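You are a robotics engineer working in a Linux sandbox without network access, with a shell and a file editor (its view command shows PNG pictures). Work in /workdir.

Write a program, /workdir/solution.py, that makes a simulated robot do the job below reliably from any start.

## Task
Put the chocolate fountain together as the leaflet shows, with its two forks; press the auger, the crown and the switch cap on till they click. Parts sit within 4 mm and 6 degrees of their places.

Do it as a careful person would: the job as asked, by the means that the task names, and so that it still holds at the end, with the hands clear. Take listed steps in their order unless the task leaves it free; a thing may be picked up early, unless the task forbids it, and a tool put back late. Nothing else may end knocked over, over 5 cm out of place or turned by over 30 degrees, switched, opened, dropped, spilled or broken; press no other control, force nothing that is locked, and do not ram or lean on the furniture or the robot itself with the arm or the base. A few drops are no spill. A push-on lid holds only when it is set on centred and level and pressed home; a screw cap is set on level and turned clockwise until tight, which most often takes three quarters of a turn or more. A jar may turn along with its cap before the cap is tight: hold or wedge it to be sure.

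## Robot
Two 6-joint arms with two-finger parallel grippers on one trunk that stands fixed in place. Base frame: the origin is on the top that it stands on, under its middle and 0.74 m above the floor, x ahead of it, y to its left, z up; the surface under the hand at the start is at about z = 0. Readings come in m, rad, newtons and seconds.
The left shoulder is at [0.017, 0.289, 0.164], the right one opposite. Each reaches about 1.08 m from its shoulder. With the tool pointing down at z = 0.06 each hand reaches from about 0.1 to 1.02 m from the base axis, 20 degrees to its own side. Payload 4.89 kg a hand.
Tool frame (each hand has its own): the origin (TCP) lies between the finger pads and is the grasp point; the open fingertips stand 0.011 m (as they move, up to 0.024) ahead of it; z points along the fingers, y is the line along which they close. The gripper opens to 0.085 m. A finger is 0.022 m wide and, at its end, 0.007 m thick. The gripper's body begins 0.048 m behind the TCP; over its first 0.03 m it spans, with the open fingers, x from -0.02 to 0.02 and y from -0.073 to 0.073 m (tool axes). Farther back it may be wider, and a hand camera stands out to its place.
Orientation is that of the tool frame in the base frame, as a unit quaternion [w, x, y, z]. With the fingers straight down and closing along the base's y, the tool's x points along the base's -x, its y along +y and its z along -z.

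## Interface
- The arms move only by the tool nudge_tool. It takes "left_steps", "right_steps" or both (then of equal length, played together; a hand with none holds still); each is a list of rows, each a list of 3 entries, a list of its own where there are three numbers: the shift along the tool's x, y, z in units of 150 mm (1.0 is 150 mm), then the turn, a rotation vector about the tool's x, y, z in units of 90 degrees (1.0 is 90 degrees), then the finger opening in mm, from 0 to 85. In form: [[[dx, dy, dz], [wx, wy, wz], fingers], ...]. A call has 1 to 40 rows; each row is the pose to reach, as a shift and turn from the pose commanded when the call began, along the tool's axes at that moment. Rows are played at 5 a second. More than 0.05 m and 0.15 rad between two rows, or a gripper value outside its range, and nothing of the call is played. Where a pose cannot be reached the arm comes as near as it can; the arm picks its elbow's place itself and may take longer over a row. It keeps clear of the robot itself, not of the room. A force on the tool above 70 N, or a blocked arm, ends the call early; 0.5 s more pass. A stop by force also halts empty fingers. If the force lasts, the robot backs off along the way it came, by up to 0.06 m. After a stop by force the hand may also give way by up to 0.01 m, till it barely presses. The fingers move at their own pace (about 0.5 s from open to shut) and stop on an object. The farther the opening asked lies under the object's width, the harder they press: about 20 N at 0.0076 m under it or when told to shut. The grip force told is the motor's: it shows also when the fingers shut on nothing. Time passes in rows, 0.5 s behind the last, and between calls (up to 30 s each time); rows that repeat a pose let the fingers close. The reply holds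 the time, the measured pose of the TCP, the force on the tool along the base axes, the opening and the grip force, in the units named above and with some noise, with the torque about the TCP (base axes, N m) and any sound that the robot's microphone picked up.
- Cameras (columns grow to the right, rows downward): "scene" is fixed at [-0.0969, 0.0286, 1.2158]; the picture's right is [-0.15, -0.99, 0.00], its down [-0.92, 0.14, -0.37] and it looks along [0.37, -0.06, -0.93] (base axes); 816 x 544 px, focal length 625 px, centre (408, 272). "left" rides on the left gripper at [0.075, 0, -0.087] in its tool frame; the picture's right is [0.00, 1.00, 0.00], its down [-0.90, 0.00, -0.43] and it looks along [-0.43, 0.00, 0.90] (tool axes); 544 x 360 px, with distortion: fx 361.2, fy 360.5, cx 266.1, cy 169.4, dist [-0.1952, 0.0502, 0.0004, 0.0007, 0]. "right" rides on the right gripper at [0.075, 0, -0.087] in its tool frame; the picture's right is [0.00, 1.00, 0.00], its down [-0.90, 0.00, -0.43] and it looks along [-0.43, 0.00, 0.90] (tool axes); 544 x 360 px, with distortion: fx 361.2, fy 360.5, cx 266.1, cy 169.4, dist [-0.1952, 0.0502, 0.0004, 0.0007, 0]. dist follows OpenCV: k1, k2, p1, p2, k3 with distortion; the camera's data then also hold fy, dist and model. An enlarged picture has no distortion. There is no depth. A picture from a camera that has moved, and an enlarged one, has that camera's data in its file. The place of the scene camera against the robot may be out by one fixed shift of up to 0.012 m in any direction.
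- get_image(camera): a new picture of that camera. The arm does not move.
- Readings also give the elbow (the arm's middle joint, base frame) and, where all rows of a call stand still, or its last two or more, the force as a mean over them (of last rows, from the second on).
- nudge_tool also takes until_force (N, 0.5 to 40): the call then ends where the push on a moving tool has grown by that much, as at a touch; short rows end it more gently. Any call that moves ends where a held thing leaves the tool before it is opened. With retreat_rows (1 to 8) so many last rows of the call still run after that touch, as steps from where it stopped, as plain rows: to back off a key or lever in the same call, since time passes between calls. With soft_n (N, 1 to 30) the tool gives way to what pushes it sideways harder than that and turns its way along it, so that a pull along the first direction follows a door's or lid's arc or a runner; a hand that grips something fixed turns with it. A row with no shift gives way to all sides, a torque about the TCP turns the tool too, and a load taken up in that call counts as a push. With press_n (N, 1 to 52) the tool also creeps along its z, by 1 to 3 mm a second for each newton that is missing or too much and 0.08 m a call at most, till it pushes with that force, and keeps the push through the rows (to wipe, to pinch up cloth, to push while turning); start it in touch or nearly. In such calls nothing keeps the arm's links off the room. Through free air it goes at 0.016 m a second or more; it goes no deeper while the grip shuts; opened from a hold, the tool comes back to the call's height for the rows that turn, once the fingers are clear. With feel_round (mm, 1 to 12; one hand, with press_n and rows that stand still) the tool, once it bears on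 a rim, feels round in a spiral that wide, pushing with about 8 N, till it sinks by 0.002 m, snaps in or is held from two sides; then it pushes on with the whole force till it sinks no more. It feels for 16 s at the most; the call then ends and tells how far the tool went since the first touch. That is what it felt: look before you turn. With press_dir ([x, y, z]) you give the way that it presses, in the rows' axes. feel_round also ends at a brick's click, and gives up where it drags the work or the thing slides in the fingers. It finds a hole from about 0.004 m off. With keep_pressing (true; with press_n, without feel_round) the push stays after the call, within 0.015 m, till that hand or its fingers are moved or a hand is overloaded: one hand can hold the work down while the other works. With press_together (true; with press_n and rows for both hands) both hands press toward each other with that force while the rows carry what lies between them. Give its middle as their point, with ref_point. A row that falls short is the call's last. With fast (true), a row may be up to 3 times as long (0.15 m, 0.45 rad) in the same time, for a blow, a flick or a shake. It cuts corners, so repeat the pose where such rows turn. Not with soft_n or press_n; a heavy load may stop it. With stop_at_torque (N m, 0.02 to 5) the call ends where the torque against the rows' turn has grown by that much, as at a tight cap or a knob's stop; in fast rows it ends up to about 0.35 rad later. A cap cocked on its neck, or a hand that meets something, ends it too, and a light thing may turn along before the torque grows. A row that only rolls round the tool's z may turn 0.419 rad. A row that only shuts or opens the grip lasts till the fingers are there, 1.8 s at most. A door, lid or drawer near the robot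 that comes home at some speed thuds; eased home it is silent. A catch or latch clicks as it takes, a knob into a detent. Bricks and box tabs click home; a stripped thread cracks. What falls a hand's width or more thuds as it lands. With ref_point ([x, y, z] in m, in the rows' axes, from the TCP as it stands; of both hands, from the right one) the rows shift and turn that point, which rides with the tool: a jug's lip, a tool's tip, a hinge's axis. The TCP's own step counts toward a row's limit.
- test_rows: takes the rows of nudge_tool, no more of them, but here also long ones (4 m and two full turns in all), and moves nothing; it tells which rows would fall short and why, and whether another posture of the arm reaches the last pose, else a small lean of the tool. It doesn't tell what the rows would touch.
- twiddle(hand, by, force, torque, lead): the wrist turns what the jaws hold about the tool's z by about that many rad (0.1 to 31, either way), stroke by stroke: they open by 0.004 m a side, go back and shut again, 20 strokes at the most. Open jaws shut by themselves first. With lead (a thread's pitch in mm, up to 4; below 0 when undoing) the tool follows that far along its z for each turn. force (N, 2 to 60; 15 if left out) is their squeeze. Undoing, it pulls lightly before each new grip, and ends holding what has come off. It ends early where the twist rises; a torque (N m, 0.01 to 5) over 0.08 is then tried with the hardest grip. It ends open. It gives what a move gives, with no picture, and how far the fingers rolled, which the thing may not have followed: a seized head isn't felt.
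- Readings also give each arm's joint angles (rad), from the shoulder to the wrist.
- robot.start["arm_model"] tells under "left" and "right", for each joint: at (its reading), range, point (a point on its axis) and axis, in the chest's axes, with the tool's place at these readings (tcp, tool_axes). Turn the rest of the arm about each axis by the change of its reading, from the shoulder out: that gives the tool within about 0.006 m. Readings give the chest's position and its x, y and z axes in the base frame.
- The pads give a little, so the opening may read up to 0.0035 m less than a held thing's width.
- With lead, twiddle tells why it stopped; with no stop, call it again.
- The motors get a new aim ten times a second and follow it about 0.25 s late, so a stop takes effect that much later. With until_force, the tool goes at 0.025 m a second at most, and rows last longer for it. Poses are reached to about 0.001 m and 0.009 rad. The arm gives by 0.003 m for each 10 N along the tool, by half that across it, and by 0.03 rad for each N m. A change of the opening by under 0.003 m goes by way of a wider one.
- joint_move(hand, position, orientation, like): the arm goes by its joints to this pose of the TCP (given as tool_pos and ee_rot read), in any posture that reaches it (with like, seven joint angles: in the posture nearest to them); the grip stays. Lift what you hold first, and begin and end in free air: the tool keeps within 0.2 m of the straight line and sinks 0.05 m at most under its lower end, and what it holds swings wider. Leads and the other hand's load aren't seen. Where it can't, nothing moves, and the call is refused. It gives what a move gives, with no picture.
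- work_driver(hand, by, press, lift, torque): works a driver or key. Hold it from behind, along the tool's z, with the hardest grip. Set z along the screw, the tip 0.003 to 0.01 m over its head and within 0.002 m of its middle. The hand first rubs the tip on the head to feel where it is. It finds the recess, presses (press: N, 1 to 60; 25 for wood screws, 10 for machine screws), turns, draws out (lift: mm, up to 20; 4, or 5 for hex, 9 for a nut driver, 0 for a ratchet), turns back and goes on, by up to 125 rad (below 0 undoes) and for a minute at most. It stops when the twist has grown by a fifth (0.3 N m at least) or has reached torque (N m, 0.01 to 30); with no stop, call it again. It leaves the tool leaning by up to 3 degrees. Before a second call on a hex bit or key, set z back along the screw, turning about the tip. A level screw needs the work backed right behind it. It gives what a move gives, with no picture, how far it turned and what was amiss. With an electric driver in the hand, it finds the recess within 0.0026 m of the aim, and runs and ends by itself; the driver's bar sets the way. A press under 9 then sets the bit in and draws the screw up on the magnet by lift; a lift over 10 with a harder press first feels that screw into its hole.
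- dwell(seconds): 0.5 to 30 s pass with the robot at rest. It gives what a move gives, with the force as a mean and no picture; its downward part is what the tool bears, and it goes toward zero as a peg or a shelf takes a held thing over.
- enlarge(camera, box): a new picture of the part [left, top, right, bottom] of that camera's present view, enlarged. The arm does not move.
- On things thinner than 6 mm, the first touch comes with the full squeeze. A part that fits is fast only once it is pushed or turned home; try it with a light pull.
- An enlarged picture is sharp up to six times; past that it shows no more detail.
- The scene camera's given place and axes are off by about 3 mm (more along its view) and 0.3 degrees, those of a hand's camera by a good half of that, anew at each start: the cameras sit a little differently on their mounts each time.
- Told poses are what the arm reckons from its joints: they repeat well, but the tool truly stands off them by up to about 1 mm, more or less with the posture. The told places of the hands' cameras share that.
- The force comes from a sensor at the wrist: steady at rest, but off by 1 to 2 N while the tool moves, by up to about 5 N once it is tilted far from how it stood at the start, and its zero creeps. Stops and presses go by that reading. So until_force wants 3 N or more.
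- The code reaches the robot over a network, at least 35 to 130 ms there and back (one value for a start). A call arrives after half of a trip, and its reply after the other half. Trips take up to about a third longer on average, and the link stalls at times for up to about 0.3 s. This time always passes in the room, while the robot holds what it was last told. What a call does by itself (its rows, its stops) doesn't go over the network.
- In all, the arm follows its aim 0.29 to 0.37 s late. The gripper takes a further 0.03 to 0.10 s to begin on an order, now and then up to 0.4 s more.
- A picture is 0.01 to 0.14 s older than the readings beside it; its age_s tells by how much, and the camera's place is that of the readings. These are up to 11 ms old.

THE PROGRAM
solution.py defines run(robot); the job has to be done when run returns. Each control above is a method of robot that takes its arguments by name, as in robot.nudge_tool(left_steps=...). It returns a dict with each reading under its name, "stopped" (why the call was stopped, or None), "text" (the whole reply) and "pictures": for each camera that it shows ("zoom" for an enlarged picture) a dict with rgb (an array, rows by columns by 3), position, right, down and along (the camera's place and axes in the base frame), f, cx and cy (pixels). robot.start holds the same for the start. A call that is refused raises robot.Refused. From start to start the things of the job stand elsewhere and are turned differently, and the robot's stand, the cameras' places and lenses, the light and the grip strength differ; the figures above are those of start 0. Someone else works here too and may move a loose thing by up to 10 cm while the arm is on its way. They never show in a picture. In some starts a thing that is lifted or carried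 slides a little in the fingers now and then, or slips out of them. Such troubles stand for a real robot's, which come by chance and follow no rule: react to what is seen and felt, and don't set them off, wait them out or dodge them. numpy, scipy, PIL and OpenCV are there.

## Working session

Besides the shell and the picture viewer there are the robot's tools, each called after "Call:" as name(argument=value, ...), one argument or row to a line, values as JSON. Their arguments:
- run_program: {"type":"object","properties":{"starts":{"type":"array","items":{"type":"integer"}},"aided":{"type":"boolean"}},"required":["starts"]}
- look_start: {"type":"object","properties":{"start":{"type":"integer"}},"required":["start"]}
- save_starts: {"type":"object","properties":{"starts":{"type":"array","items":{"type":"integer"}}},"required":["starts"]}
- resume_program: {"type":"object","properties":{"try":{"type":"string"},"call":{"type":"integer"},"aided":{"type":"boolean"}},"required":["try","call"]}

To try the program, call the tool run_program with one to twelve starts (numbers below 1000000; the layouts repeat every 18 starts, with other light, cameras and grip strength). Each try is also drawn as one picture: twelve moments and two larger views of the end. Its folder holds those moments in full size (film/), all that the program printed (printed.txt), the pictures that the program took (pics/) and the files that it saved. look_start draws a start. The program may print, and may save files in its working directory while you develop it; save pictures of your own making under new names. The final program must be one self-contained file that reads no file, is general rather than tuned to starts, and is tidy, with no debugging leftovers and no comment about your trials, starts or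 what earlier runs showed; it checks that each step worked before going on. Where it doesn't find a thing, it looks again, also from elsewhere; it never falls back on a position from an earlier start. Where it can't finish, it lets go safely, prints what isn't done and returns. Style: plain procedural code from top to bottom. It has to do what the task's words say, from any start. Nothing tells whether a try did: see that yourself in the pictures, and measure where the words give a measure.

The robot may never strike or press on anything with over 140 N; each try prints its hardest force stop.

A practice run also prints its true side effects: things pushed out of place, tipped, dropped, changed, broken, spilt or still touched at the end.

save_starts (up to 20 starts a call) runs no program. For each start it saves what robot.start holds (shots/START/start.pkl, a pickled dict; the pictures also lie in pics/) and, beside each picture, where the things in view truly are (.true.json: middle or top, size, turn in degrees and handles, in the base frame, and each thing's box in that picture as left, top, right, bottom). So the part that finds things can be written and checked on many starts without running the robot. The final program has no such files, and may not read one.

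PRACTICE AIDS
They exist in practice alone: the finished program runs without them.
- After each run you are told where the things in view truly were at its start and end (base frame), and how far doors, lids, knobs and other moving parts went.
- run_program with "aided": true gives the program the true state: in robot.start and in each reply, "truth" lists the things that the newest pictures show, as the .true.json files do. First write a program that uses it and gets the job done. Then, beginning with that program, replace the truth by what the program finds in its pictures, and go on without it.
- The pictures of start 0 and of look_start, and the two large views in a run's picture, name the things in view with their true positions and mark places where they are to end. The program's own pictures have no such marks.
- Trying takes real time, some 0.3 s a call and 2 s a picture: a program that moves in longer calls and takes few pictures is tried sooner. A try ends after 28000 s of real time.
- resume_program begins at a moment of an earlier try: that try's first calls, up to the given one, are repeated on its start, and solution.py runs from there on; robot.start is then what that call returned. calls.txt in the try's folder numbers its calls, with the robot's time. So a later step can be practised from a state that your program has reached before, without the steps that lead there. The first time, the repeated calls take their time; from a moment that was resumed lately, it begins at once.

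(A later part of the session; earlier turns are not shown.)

```bash
cd /workdir; ls; wc -l src/*.py dev/*.py; ls runs
```

```text
dev
pics
runs
shots
solution.py
src
start0
tmp
   141 src/10_shapes.py
   220 src/20_robot.py
   170 src/30_motion.py
   381 src/40_vision.py
   194 src/50_find.py
   164 src/60_look.py
    97 src/70_grasp.py
   211 src/80_work.py
    23 dev/e1.py
    26 dev/e2.py
    26 dev/e3.py
    21 dev/e4.py
    20 dev/e5.py
     6 dev/e6.py
     7 dev/ed.py
    90 dev/hook.py
    30 dev/kin.py
    58 dev/lib0.py
    58 dev/meas.py
    34 dev/meas2.py
    26 dev/meas3.py
    16 dev/mont.py
    57 dev/off.py
     9 dev/show.py
    13 dev/t1.py
    27 dev/t2.py
    20 dev/t3.py
  2145 total
002_start2
003_start2
004_start1
005_start1
006_start0
006_start10
006_start4
006_start5
006_start6
006_start9
007_start1
008_start1
008_start3
009_start1
009_start3
010_start3
010_start7
011_start20
011_start26
011_start27
011_start28
011_start29
011_start30
011_start31
011_start32
011_start33
011_start34
011_start35
011_start41
```

```bash
cd /workdir; cat src/10_shapes.py src/20_robot.py src/30_motion.py
```

```text
"""Puts the chocolate fountain together in the leaflet's order.

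The hand cameras find every part by fitting its known outline to the edges in
the pictures.  A collision model of the arms and of what was found picks the
hand, the grasp and the way.  Each part is looked at again before it is taken,
while it is held and after it is let go.
"""
from functools import lru_cache

import cv2
import numpy as np
from scipy.spatial.transform import Rotation

MM = 0.001
UP = np.array([0.0, 0.0, 1.0])
EYE = np.eye(3)
RANDOM = np.random.default_rng(1)


# ---------------------------------------------------------------------------
# Shapes
# ---------------------------------------------------------------------------

def profile(*corners):
    """Cross-section of a round thing: corners as (radius mm, height mm, how well that rim shows).

    The last is negative for a rounded rim, which shows only where it is the thing's contour."""
    return np.array(corners, float) * [MM, MM, 1.0]


def tier_profile(skirt, collar, bore):
    shoulder = collar + 0.6 * (skirt - collar)
    return profile((skirt - 3, 0, 0.3), (skirt, 0.3, 1), (skirt - 0.16 * (skirt - collar), 6.8, 0), (shoulder, 12.6, 0),
                   (collar + 0.3 * (skirt - collar), 16.3, 0), (collar, 18.3, 0.4), (collar, 32, 0.6),
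                   (bore, 32, 1), (bore, 13, 1), (collar + 2, 13, 0), (shoulder - 1, 10, 0))


def box(low, high):
    """A convex body is a list of planes (normal, offset)."""
    return np.c_[np.r_[EYE, -EYE], np.r_[high, -np.array(low)]]


PROFILES = {
    "cap": profile((0, 10, 0), (3.4, 10, 0), (3.4, 0, 0.6), (13, 0, 1), (13, 14.7, -1), (12.3, 16, -1),
                   (11, 16.6, -1), (0, 17, 0)),
    "basin": profile((12.35, 0, 0.5), (62, 0, 0), (71, 7, 0.3), (80, 34, 1), (76, 34, 0.7), (68, 7, 0), (62, 4, 0),
                     (25, 4, 0), (25, 28.5, 0.7), (22.6, 28, 0.5), (22.6, 4, 0), (12.35, 4, 1)),
    "auger": profile((0, 11, 0), (4.4, 11, 0), (4.4, 0, 0.3), (11, 0, -1), (11.2, 101, 0), (4, 102, 0), (4, 123, -1),
                     (3.1, 124.6, 2), (0, 124.6, 0)),
    "tower": profile((12.3, 0, 0.5), (22, 0, 0.5), (22, 42, 1), (19.5, 42, 0), (19.5, 71, 1), (17, 71, 0),
                     (17, 100, 1), (14.5, 100, 0), (14.5, 130, 1.5), (12.3, 130, 2)),
    "large tier": tier_profile(57.5, 24.1, 20.1),
    "middle tier": tier_profile(47.5, 21.7, 17.6),
    "small tier": tier_profile(37.5, 19.2, 15.1),
    "crown": profile((15.1, 0, 0.5), (18.7, 0, 0.4), (18.7, 11, 0.4), (25, 23, 1), (21.9, 23, 0.5), (15.9, 11, 0.5),
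                     (6, 11, 1.5), (6, 8, 0.3), (15.1, 8, 0)),
    "fork": profile((0, 0, 0), (1.5, 0, 0), (1.5, 41, 0), (4.2, 42, -1), (4.4, 60, 0), (6, 80, 0), (6, 116, -2),
                    (5.5, 118, -2), (4.3, 119.2, -2), (0, 119.4, 0)),
    "holder": profile((0, 0, 0), (12.7, 0, 1), (12.7, 50, 1), (7, 50, 1), (5.5, 48, 0), (5.5, 1, 0), (0, 1, 0)),
    "motor": profile((0, 13, 0), (62, 13, 0.01), (63.3, 45, 0.15), (52, 58, 0.15), (11.8, 58, 2), (11.8, 68.2, 2),
                     (10.3, 70, 0), (4, 70, 1), (4, 80, 2), (3, 81, 0), (0, 81, 0)),
    "switch": profile((0, 13, 0), (16, 13.7, 2), (3, 13.8, 0), (3, 23, 1), (2, 24, 0), (0, 24, 0)),
    "sleeve": profile((5.5, 13, 0), (9.5, 13, 0.01), (9.5, 53, 0), (10.5, 53, 1), (10.5, 63, 1.5), (7.8, 63, 1),
                      (5.5, 60, 1)),
    "mast": profile((0, 0, 0), (52, 0, 0), (52, 95, 0), (0, 95, 0)),
}
SWITCH_AT = np.array([0.0, 0.105, 0.0])
SLEEVE_AT = {"green fork": np.array([-0.024, -0.1075, 0.0]), "yellow fork": np.array([0.024, -0.1075, 0.0])}
NOWHERE = np.zeros(3)

# The round pieces of each thing, with their offsets in its frame.
PIECES = {name: [(name, NOWHERE)] for name in PROFILES}
PIECES["base"] = [("motor", NOWHERE), ("switch", SWITCH_AT)] + [("sleeve", at) for at in SLEEVE_AT.values()]
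for colour in ("green", "yellow"):
    PIECES[colour + " fork"] = PIECES["fork"]
    PIECES[colour + " holder"] = PIECES["holder"]

BOARD_HALF = np.array([0.16, 0.37])
BOARD_TOP = 0.015
LEAFLET_HALF, LEAFLET_DEPTH, LEAFLET_HEIGHT = 0.21, 0.148, 0.263
BODIES = {
    "table": [np.array([[0, 0, 1, 0.0]])],
    "back wall": [np.array([[-1, 0, 0, 0.0]])],
    "side wall": [np.array([[0, -1, 0, 0.0]])],
    "board": [box([*-BOARD_HALF, -0.1], [*BOARD_HALF, BOARD_TOP])],
    "base": [box([-0.07, -0.132, -0.01], [0.07, 0.132, 0.013])],
    "leaflet": [np.r_[box([0, -LEAFLET_HALF, -0.1], [0.2, LEAFLET_HALF, LEAFLET_HEIGHT + 0.003]),
                      [[-0.871, 0, 0.491, 0.003]]]],
    "mast": [box([-0.12, -0.032, 0.085], [0.072, 0.032, 0.12]),
             np.array([[0.974, 0, 0.226, 0.046], [-0.974, 0, -0.226, -0.004], [0, 1, 0, 0.021], [0, -1, 0, 0.021],
                       [0, 0, -1, -0.1]])],
}


def height(name):
    return PROFILES[PIECES[name][0][0]][:, 1].max()


def radius(name):
    return PROFILES[PIECES[name][0][0]][:, 0].max()


def unit(vectors):
    return vectors / np.maximum(np.linalg.norm(vectors, axis=-1, keepdims=True), 1e-12)


def grid(xs, ys, z=0.0):
    return np.stack(np.broadcast_arrays(xs[:, None], ys, z), -1).reshape(-1, 3)


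def turn(vector):
    return Rotation.from_rotvec(vector).as_matrix()


def yawed(degrees):
    return turn(np.multiply.outer(np.radians(degrees), UP))


def frame_along(axis):
    """The least turn that brings the vertical onto an axis."""
    pivot = np.cross(UP, axis) + [1e-9, 0, 0]
    return turn(unit(pivot) * np.arccos(np.clip(axis[..., 2:], -1, 1)))


def degrees_between(one, other):
    return np.degrees(np.arccos(np.clip(np.sum(one * other, -1), -1, 1)))


def compose(outer, inner):
    """Poses are (place, rotation matrix); the outer one may be a batch."""
    return outer[0] + outer[1] @ inner[0], outer[1] @ inner[1]


def invert(pose):
    return -pose[1].T @ pose[0], pose[1].T


def middle(name, pose):
    return pose[0] + pose[1][..., 2] * height(name) / 2


# ---------------------------------------------------------------------------
# The robot's body and its clearances
# ---------------------------------------------------------------------------

SIDE = {"left": -1.0, "right": 1.0}
OTHER = {"left": "right", "right": "left"}
UPPER_ARM, FOREARM, WRIST_OFFSET, WRIST_LENGTH, TOOL_LENGTH = 0.425, 0.392, 0.134, 0.1, 0.242
JOINT_LOW = np.array([-2.85, -1.55, 0.25, -1.05, 0.35, -2.95])
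JOINT_HIGH = np.array([2.85, 1.85, 2.78, 4.65, 2.8, 2.95])
TOOL_DOWN = np.diag([-1.0, 1.0, -1.0])
CAMERA_AT = np.array([0.075, 0.0, -0.087])
CAMERA_AXES = np.array([[0, 1, 0], [-0.9024, 0, -0.4308], [-0.4308, 0, 0.9024]])
WIDE_OPEN = 0.085

ARM_FOOT = {}   # hand: where its first two joint axes meet
NOW = {}        # the latest readings
WORLD = {}      # name: pose of everything that stands somewhere
HELD = {}       # hand: (name, pose in the tool's frame)
ASKED = {}      # hand: the finger opening last asked for
BIAS = {hand: np.zeros(3) for hand in SIDE}     # what each arm's told places are off by, near the fountain


def arm_frames(hand, joints):
    """The arm's plane, its joints' places and the tool's pose, for rows of joint angles."""
    joints = np.atleast_2d(joints)
    yaw = SIDE[hand] * joints[:, 0]
    ahead = np.stack([np.cos(yaw), np.sin(yaw), 0 * yaw], -1)
    across = np.cross(UP, ahead)
    angles = np.cumsum(np.c_[joints[:, 1:3], np.pi / 2 - joints[:, 3]], axis=1).T[..., None]
    upper, fore, link = np.sin(angles) * ahead + np.cos(angles) * UP
    inward = SIDE[hand] * across
    elbow = ARM_FOOT[hand] + UPPER_ARM * upper
    wrist = elbow + FOREARM * fore
    z = np.cos(joints[:, 4:5]) * inward + np.sin(joints[:, 4:5]) * np.cross(across, link)
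    x = -link * np.cos(joints[:, 5:6]) - SIDE[hand] * np.cross(z, link) * np.sin(joints[:, 5:6])
    place = wrist + WRIST_OFFSET * inward + WRIST_LENGTH * link + TOOL_LENGTH * z
    return inward, elbow, wrist, link, (place, np.stack([x, np.cross(z, x), z], -1))


def tool_poses(hand, joints):
    return arm_frames(hand, joints)[-1]


def solve_joints(hand, poses):
    """Joint angles with the elbow up; NaN where a pose is out of reach."""
    side, axes = SIDE[hand], np.reshape(poses[1], (-1, 3, 3))
    x, z = axes[..., 0], axes[..., 2]
    wrist = np.atleast_2d(poses[0]) - TOOL_LENGTH * z - ARM_FOOT[hand]
    with np.errstate(invalid="ignore"):
        yaw = np.arctan2(wrist[:, 1], wrist[:, 0]) - np.arcsin(side * WRIST_OFFSET / np.hypot(*wrist[:, :2].T))
        ahead = np.stack([np.cos(yaw), np.sin(yaw), 0 * yaw], -1)
        across = np.cross(UP, ahead)
        link = unit(np.cross(z, across))
        wrist = wrist - WRIST_LENGTH * link
        out, up = np.sum(wrist * ahead, -1), wrist[:, 2]
        elbow = np.arccos((out ** 2 + up ** 2 - UPPER_ARM ** 2 - FOREARM ** 2) / (2 * UPPER_ARM * FOREARM))
        shoulder = np.arctan2(out, up) - np.arctan2(FOREARM * np.sin(elbow), UPPER_ARM + FOREARM * np.cos(elbow))
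        pitch = shoulder + elbow - np.arctan2(-link[:, 2], np.sum(link * ahead, -1))
        swing = np.arccos(side * np.sum(z * across, -1))
        roll = np.arctan2(-side * np.sum(x * np.cross(z, link), -1), -np.sum(x * link, -1))
        joints = np.stack([side * yaw, shoulder, elbow, pitch, swing, roll], -1)
        joints[~np.all((joints > JOINT_LOW) & (joints < JOINT_HIGH), axis=1)] = np.nan
    return joints


def joints_now(hand):
    return np.delete(NOW[hand + "_joint angles"], 2)


def tool_now(hand):
    return NOW[hand + "_tool_pos"] + BIAS[hand], Rotation.from_quat(np.roll(NOW[hand + "_ee_rot"], -1)).as_matrix()


def tip_reach(opening):
    """How far the fingertips stand ahead of the TCP."""
    return np.sqrt(0.0575 ** 2 - (opening / 2 - 0.0057) ** 2) - 0.0331


def finger_balls(opening):
    """The finger on the tool's +y side, as balls (x, y, z, radius) in mm."""
    face, tip = opening / 2 / MM, tip_reach(opening) / MM
    joint, pivot = np.array([face + 7.5, tip - 44.5]), np.array([13.2, -77.5])
    swing = 0.57 - np.arcsin((joint[0] - pivot[0]) / 57.5)
    crank = np.array([30.6, -83.5]) + 30 * np.array([np.cos(swing), np.sin(swing)])
    balls = [(x, face + 3.75, tip - 3.75 - 6 * k, 3.75) for x in (-7.3, 0, 7.3) for k in range(6)]
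    balls += [(x, face + y, tip, 0) for x in (-11, -5.5, 0, 5.5, 11) for y in (0, 7.5)]
    balls += [(x, face, tip - z, 0) for x in (-11, 11) for z in (6, 12, 18)]
    balls += [(x, face + 9.5, tip - 10 - 8 * k, 4.7) for x in (-6, 6) for k in range(4)]
    balls += [(x, *at, 6) for x in (-13.5, -4.5, 4.5, 13.5) for at in np.linspace(joint, pivot, 7)]
    balls += [(x, *at, 8.5) for x in (-10, 0, 10) for at in np.linspace(joint + [15, -5], crank, 5)]
    return np.array(balls) * MM


@lru_cache(None)
def hand_balls(opening):
    balls = [(x, y, z, r) for x in (-7, 7) for y, z, r in ((-14, -59, 12), (0, -58, 12), (14, -59, 12),
                                                         (-26, -75, 14), (26, -75, 14))]
    balls += [(27 * np.cos(a), 27 * np.sin(a), -102, 11) for a in np.arange(8) * np.pi / 4]
    balls += [(0, 0, -128, 39), (0, 0, -160, 41), (0, 0, -195, 41), (-40, 0, -88, 20), (-40, 0, -104, 20),
              (77, 0, -92, 21), (52, 0, -105, 12)]
    finger = finger_balls(opening)
    return np.r_[finger, finger * [1, -1, 1, 1], np.array(balls) * MM]


@lru_cache(None)
def part_balls(name):
    """Points on the outside of a part, in its own frame."""
    corners = PROFILES[PIECES[name][0][0]][:, :2]
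    points = []
    for start, end in zip(corners, np.roll(corners, -1, 0)):
        for r, z in np.linspace(start, end, 1 + int(np.linalg.norm(end - start) / 0.02), endpoint=False):
            if r >= 0.6 * corners[:, 0].max() or z in (0, corners[:, 1].max()):
                angles = np.linspace(0, 2 * np.pi, 6 + int(r / 0.003), endpoint=False)
                points += [(r * np.cos(a), r * np.sin(a), z, 0) for a in angles]
    return np.array(points)


def placed(balls, poses):
    """Balls carried to each of a batch of poses."""
    centres = np.reshape(poses[0], (-1, 1, 3)) + balls[:, :3] @ np.reshape(poses[1], (-1, 3, 3)).transpose(0, 2, 1)
    return np.concatenate([centres, np.broadcast_to(balls[:, 3:], (*centres.shape[:2], 1))], -1)


def arm_balls(hand, joints):
    """The links, from the foot (balls 0-2) by the shoulder (3-13) and the elbow (14-23) to the wrist."""
    inward, elbow, wrist, link, (_, axes) = arm_frames(hand, joints)
    foot = ARM_FOOT[hand] + 0 * elbow
    knuckle = wrist + WRIST_OFFSET * inward
    balls = [(foot - drop * UP, size) for drop, size in ((0.14, 0.077), (0.07, 0.064), (0, 0.064))]
    balls += [(foot + offset * inward, 0.062) for offset in (0.07, 0.12, 0.155)]
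    balls += [(foot + share * (elbow - foot) + 0.138 * inward, 0.052) for share in np.linspace(0.11, 0.89, 8)]
    balls += [(elbow + offset * inward, 0.062) for offset in (0.15, 0.08, 0.015)]
    balls += [(elbow + share * (wrist - elbow) + 0.007 * inward, 0.043) for share in np.linspace(0.15, 0.88, 7)]
    balls += [(wrist + offset * inward, 0.045) for offset in (-0.01, 0.06, WRIST_OFFSET)]
    balls += [(knuckle + offset * link, 0.045) for offset in (-0.025, 0.05, WRIST_LENGTH)]
    balls += [(knuckle + WRIST_LENGTH * link - 0.025 * axes[..., 2], 0.045)]
    return np.stack([np.c_[centre, np.full(len(centre), size)] for centre, size in balls], 1)


def hull_balls(hand, joints, load=None):
    """A few large balls round the hand and its load, for keeping off the robot itself."""
    balls = np.array([(0, 0, -190, 42), (0, 0, -150, 42), (0, 0, -110, 52), (77, 0, -92, 23), (-40, 0, -95, 25),
                      (0, 50, -72, 28), (0, -50, -72, 28), (0, 50, -38, 26), (0, -50, -38, 26), (0, 0, -60, 30),
                      (0, 42, 0, 20), (0, -42, 0, 20), (0, 0, 5, 25)]) * MM
    if load:
        balls = np.r_[balls, placed(part_balls(load[0])[::3], load[1])[0]]
    return placed(balls, tool_poses(hand, joints))


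def ball_gap(one, other):
    gaps = np.linalg.norm(one[:, :, None, :3] - other[:, None, :, :3], axis=-1)
    return (gaps - one[:, :, None, 3] - other[:, None, :, 3]).min((1, 2))


@lru_cache(None)
def distance_table(piece):
    """Signed distance to a profile, over radius and height, in cells of a quarter millimetre."""
    corners = PROFILES[piece][:, :2]
    cells = (np.r_[corners, corners[:1]] + [0, 0.02]) / 0.00025
    inside = np.zeros(tuple(int(size) + 80 for size in cells.max(0)[::-1]), np.uint8)
    cv2.fillPoly(inside, [np.round(cells).astype(np.int32)], 1)
    outward, inward = (cv2.distanceTransform(mask, cv2.DIST_L2, cv2.DIST_MASK_PRECISE) for mask in (1 - inside, inside))
    return (outward - inward) * 0.00025


def distance_to(name, pose, points):
    local = (points - pose[0]) @ pose[1]
    nearest = np.full(points.shape[:-1], 9.0)
    for planes in BODIES.get(name, ()):
        nearest = np.minimum(nearest, (local @ planes[:, :3].T - planes[:, 3]).max(-1))
    for piece, offset in PIECES.get(name, ()):
        table = distance_table(piece)
        out = np.hypot(local[..., 0] - offset[0], local[..., 1] - offset[1]) / 0.00025
        up = (local[..., 2] + 0.02) / 0.00025
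        column, row = np.minimum(out, table.shape[1] - 1), np.clip(up, 0, table.shape[0] - 1)
        beyond = np.hypot(out - column, up - row) * 0.00025
        nearest = np.minimum(nearest, table[(row + 0.5).astype(int), (column + 0.5).astype(int)] + 0.9 * beyond)
    return nearest


def gap_to(things, balls, enough=0.05):
    """The least gap between each set of balls and the things, up to what is enough."""
    gaps = np.full(len(balls), enough)
    centres = balls[..., :3].mean(1)
    reach = (np.linalg.norm(balls[..., :3] - centres[:, None], axis=-1) + balls[..., 3]).max(1)
    for name, pose in things.items():
        near = np.flatnonzero(distance_to(name, pose, centres) - reach < gaps)
        gap = distance_to(name, pose, balls[near, :, :3]) - balls[near, :, 3]
        gaps[near] = np.minimum(gaps[near], gap.min(1))
    return gaps


def world_without(*names):
    return {name: pose for name, pose in WORLD.items() if name not in names}


def gap_between_arms(hand, joints, other_joints, load=None):
    other = OTHER[hand]
    return ball_gap(np.concatenate([arm_balls(hand, joints), hull_balls(hand, joints, load)], 1),
                    np.concatenate([arm_balls(other, other_joints), hull_balls(other, other_joints, HELD.get(other))], 1))


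def arm_gap(hand, joints, load=None):
    """How far the arm's links stay from the room, and its hand from its own links and the mast."""
    links, hull = arm_balls(hand, joints), hull_balls(hand, joints, load)
    own = np.minimum(ball_gap(hull, links[:, :22]), ball_gap(links[:, 24:], links[:, :14]))
    own = np.minimum(own, ball_gap(hull, arm_balls(OTHER[hand], joints_now(OTHER[hand]))[:, :3]))
    return np.minimum(np.minimum(own, gap_to({"mast": WORLD["mast"]}, hull)), gap_to(WORLD, links[:, 3:]))


def free_gap(hand, joints):
    """The least gap of the whole arm, with its load, to everything else."""
    load = HELD.get(hand)
    balls = hand_balls(round(ASKED[hand], 3))
    if load:
        balls = np.r_[hand_balls(round(NOW[hand + "_opening"], 3)), placed(part_balls(load[0]), load[1])[0]]
    gaps = np.minimum(gap_to(WORLD, placed(balls, tool_poses(hand, joints))), arm_gap(hand, joints, load) - 0.005)
    return np.minimum(gaps, gap_between_arms(hand, joints, joints_now(OTHER[hand]), load) - 0.015)


# ---------------------------------------------------------------------------
# Moving
# ---------------------------------------------------------------------------

TRAVEL_GAP = 0.02


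def rows_to(hand, poses):
    place, axes = tool_now(hand)
    shifts = (poses[0] - place) @ axes / 0.15
    turns = Rotation.from_matrix(axes.T @ poses[1]).as_rotvec() / (np.pi / 2)
    for k in range(1, len(turns)):
        if np.linalg.norm(turns[k] - turns[k - 1]) > 2:
            turns[k] -= 4 * unit(turns[k])
    return [[shift.tolist(), spin.tolist(), ASKED[hand] / MM] for shift, spin in zip(shifts, turns)]


def play(robot, hand, poses, **options):
    """Moves through the poses; tells why it was stopped, if it was."""
    heard = ""
    for first in range(0, len(poses[0]), 40):
        rows = rows_to(hand, (poses[0][first:first + 40], poses[1][first:first + 40]))
        NOW.update(robot.nudge_tool(**{hand + "_steps": rows}, **options))
        heard += NOW["text"]
        if NOW["stopped"]:
            break
    NOW["text"] = heard
    return NOW["stopped"]


def line(start, end, step):
    """Poses from one to the other, without the first."""
    spin = Rotation.from_matrix(end[1] @ start[1].T).as_rotvec()
    count = int(np.ceil(max(np.linalg.norm(end[0] - start[0]), 0.3 * np.linalg.norm(spin), 1e-6) / step))
    shares = np.arange(1, count + 1)[:, None] / count
    return start[0] + shares * (end[0] - start[0]), turn(shares * spin) @ start[1]


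def joined(*paths):
    return np.concatenate([path[0] for path in paths]), np.concatenate([path[1] for path in paths])


def picked(poses, index):
    return poses[0][index], poses[1][index]


def slide(robot, hand, goal, step=0.015, **options):
    path = line(tool_now(hand), goal, step)
    return play(robot, hand, joined(path, picked(path, [-1])), **options)


def settle(robot, hand, goal):
    """Goes to a near pose and takes out what is left of the error."""
    for _ in range(3):
        stopped = slide(robot, hand, goal)
        place, axes = tool_now(hand)
        if stopped or (np.linalg.norm(place - goal[0]) < 0.3 * MM and np.abs(axes - goal[1]).max() < 0.003):
            break
    return stopped


def set_fingers(robot, hand, opening):
    ASKED[hand] = float(np.clip(opening, 0, WIDE_OPEN))
    NOW.update(robot.nudge_tool(**{hand + "_steps": [[[0, 0, 0], [0, 0, 0], ASKED[hand] / MM]] * 3}))


def joint_line(hand, corners):
    """Joint angles along straight legs between corners, about a centimetre of the hand apart."""
    legs = [corners[0][None]]
    for start, end in zip(corners, corners[1:]):
        count = 1 + int(np.abs(end - start) @ [60, 60, 45, 25, 25, 12])
        legs.append(np.linspace(start, end, count + 1)[1:])
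    return np.concatenate(legs)


def raised(hand, joints, rise):
    place, axes = tool_poses(hand, joints)
    return solve_joints(hand, (place + rise * UP, axes))[0]


def ways(hand, start, goal):
    """Lists of corners worth trying, the low and short ones first."""
    yield [start, goal]
    low, high = tool_poses(hand, [start, goal])[0][:, 2]
    for level in np.arange(min(low, high) + 0.03, 0.5, 0.035):
        over_start, over_goal = raised(hand, start, max(level - low, 0)), raised(hand, goal, max(level - high, 0))
        yield [start, over_start, over_goal, goal]
    for spread in np.linspace(0.15, 0.6, 60):
        over_start, over_goal = (raised(hand, end, RANDOM.uniform(0, 0.15)) for end in (start, goal))
        between = (over_start + over_goal) / 2 + RANDOM.normal(0, spread, 6) * [0.6, 0.6, 0.6, 0.8, 0.8, 1]
        yield [start, over_start, np.clip(between, JOINT_LOW, JOINT_HIGH), over_goal, goal]


def find_way(hand, goal):
    """A clear way; close to its ends it may be as tight as they are."""
    start = joints_now(hand)
    end_gaps = free_gap(hand, np.array([start, goal])) - 0.002
    for corners in ways(hand, start, goal):
        if not np.all(np.isfinite(corners)):
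            continue
        way = joint_line(hand, corners)
        places = tool_poses(hand, way)[0]
        from_ends = np.linalg.norm(places[:, None] - places[[0, -1]], axis=-1)
        wanted = np.minimum((end_gaps + 0.15 * from_ends).min(1), TRAVEL_GAP)
        if all(np.all(free_gap(hand, way[part]) >= wanted[part]) for part in (slice(3, None, 6), slice(None))):
            yield way


def paced(hand, way, step):
    """Rows along a way, gathering speed at its start and easing off at its end."""
    places, axes = tool_poses(hand, way)
    spins = Rotation.from_matrix(axes[1:] @ axes[:-1].transpose(0, 2, 1)).magnitude()
    length = np.r_[0, np.cumsum(np.maximum(np.linalg.norm(np.diff(places, axis=0), axis=1), 0.32 * spins) + 1e-6)]
    count = int(length[-1] / step) + 3
    speeds = np.minimum(1, 0.4 * np.minimum(np.arange(1, count + 1), np.arange(count, 0, -1)))
    marks = np.r_[np.cumsum(speeds) / speeds.sum(), 1] * length[-1]
    return tool_poses(hand, np.stack([np.interp(marks, length, angles) for angles in way.T], -1))


def reachable(robot, hand, poses):
    """Asks the robot whether it would follow these poses."""
    some = np.unique(np.linspace(0, len(poses[0]) - 1, 40).round().astype(int))
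    try:
        return "fall short" not in robot.test_rows(**{hand + "_steps": rows_to(hand, picked(poses, some))})["text"]
    except robot.Refused:
        return False


def parking_places(hand):
    """Folded postures, turned to various sides."""
    places = np.array([[SIDE[hand] * np.radians(yaw), shoulder, elbow, shoulder + elbow, np.pi / 2, 0]
                       for shoulder, elbow in ((-0.55, 1.75), (-0.8, 1.6), (-0.35, 1.0))
                       for yaw in -SIDE[hand] * np.array([0, 20, 45, 75, -20, -45])])
    return places[arm_gap(hand, places, HELD.get(hand)) > 0.03]


def best_parking(hand, postures, load=None):
    """Where the other arm leaves room for these postures (None if it can stay), and how much."""
    staying = gap_between_arms(hand, postures, joints_now(OTHER[hand]), load).min()
    if staying > 0.07:
        return None, staying
    places = parking_places(OTHER[hand])
    gaps = np.array([gap_between_arms(hand, postures, place, load).min() for place in places])
    best = np.argmax(np.minimum(gaps, 0.15) - 0.001 * np.arange(len(gaps)))
    return (places[best], gaps[best]) if gaps[best] > staying + 0.01 else (None, staying)


def make_way(robot, hand, postures, load=None):
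    place, _ = best_parking(hand, postures, load)
    if place is not None and not follow(robot, OTHER[hand], place):
        follow(robot, hand, parking_places(hand)[0])
        follow(robot, OTHER[hand], place)


def follow(robot, hand, goal, then=None):
    """Takes a clear way to these joint angles, provided that the poses `then` can be reached from there."""
    for _, way in zip(range(3), find_way(hand, goal)):
        poses = paced(hand, way, 0.03 if hand in HELD else 0.042)
        if reachable(robot, hand, poses if then is None else joined(poses, then)):
            stopped = play(robot, hand, poses)
            return not stopped and np.linalg.norm(tool_now(hand)[0] - poses[0][-1]) < 0.005
    return False


def travel(robot, hand, goal, then=None):
    """Moves the other arm aside if need be, and goes to these joint angles."""
    make_way(robot, hand, joint_line(hand, [joints_now(hand), goal])[::-4], HELD.get(hand))
    return follow(robot, hand, goal, then)
```

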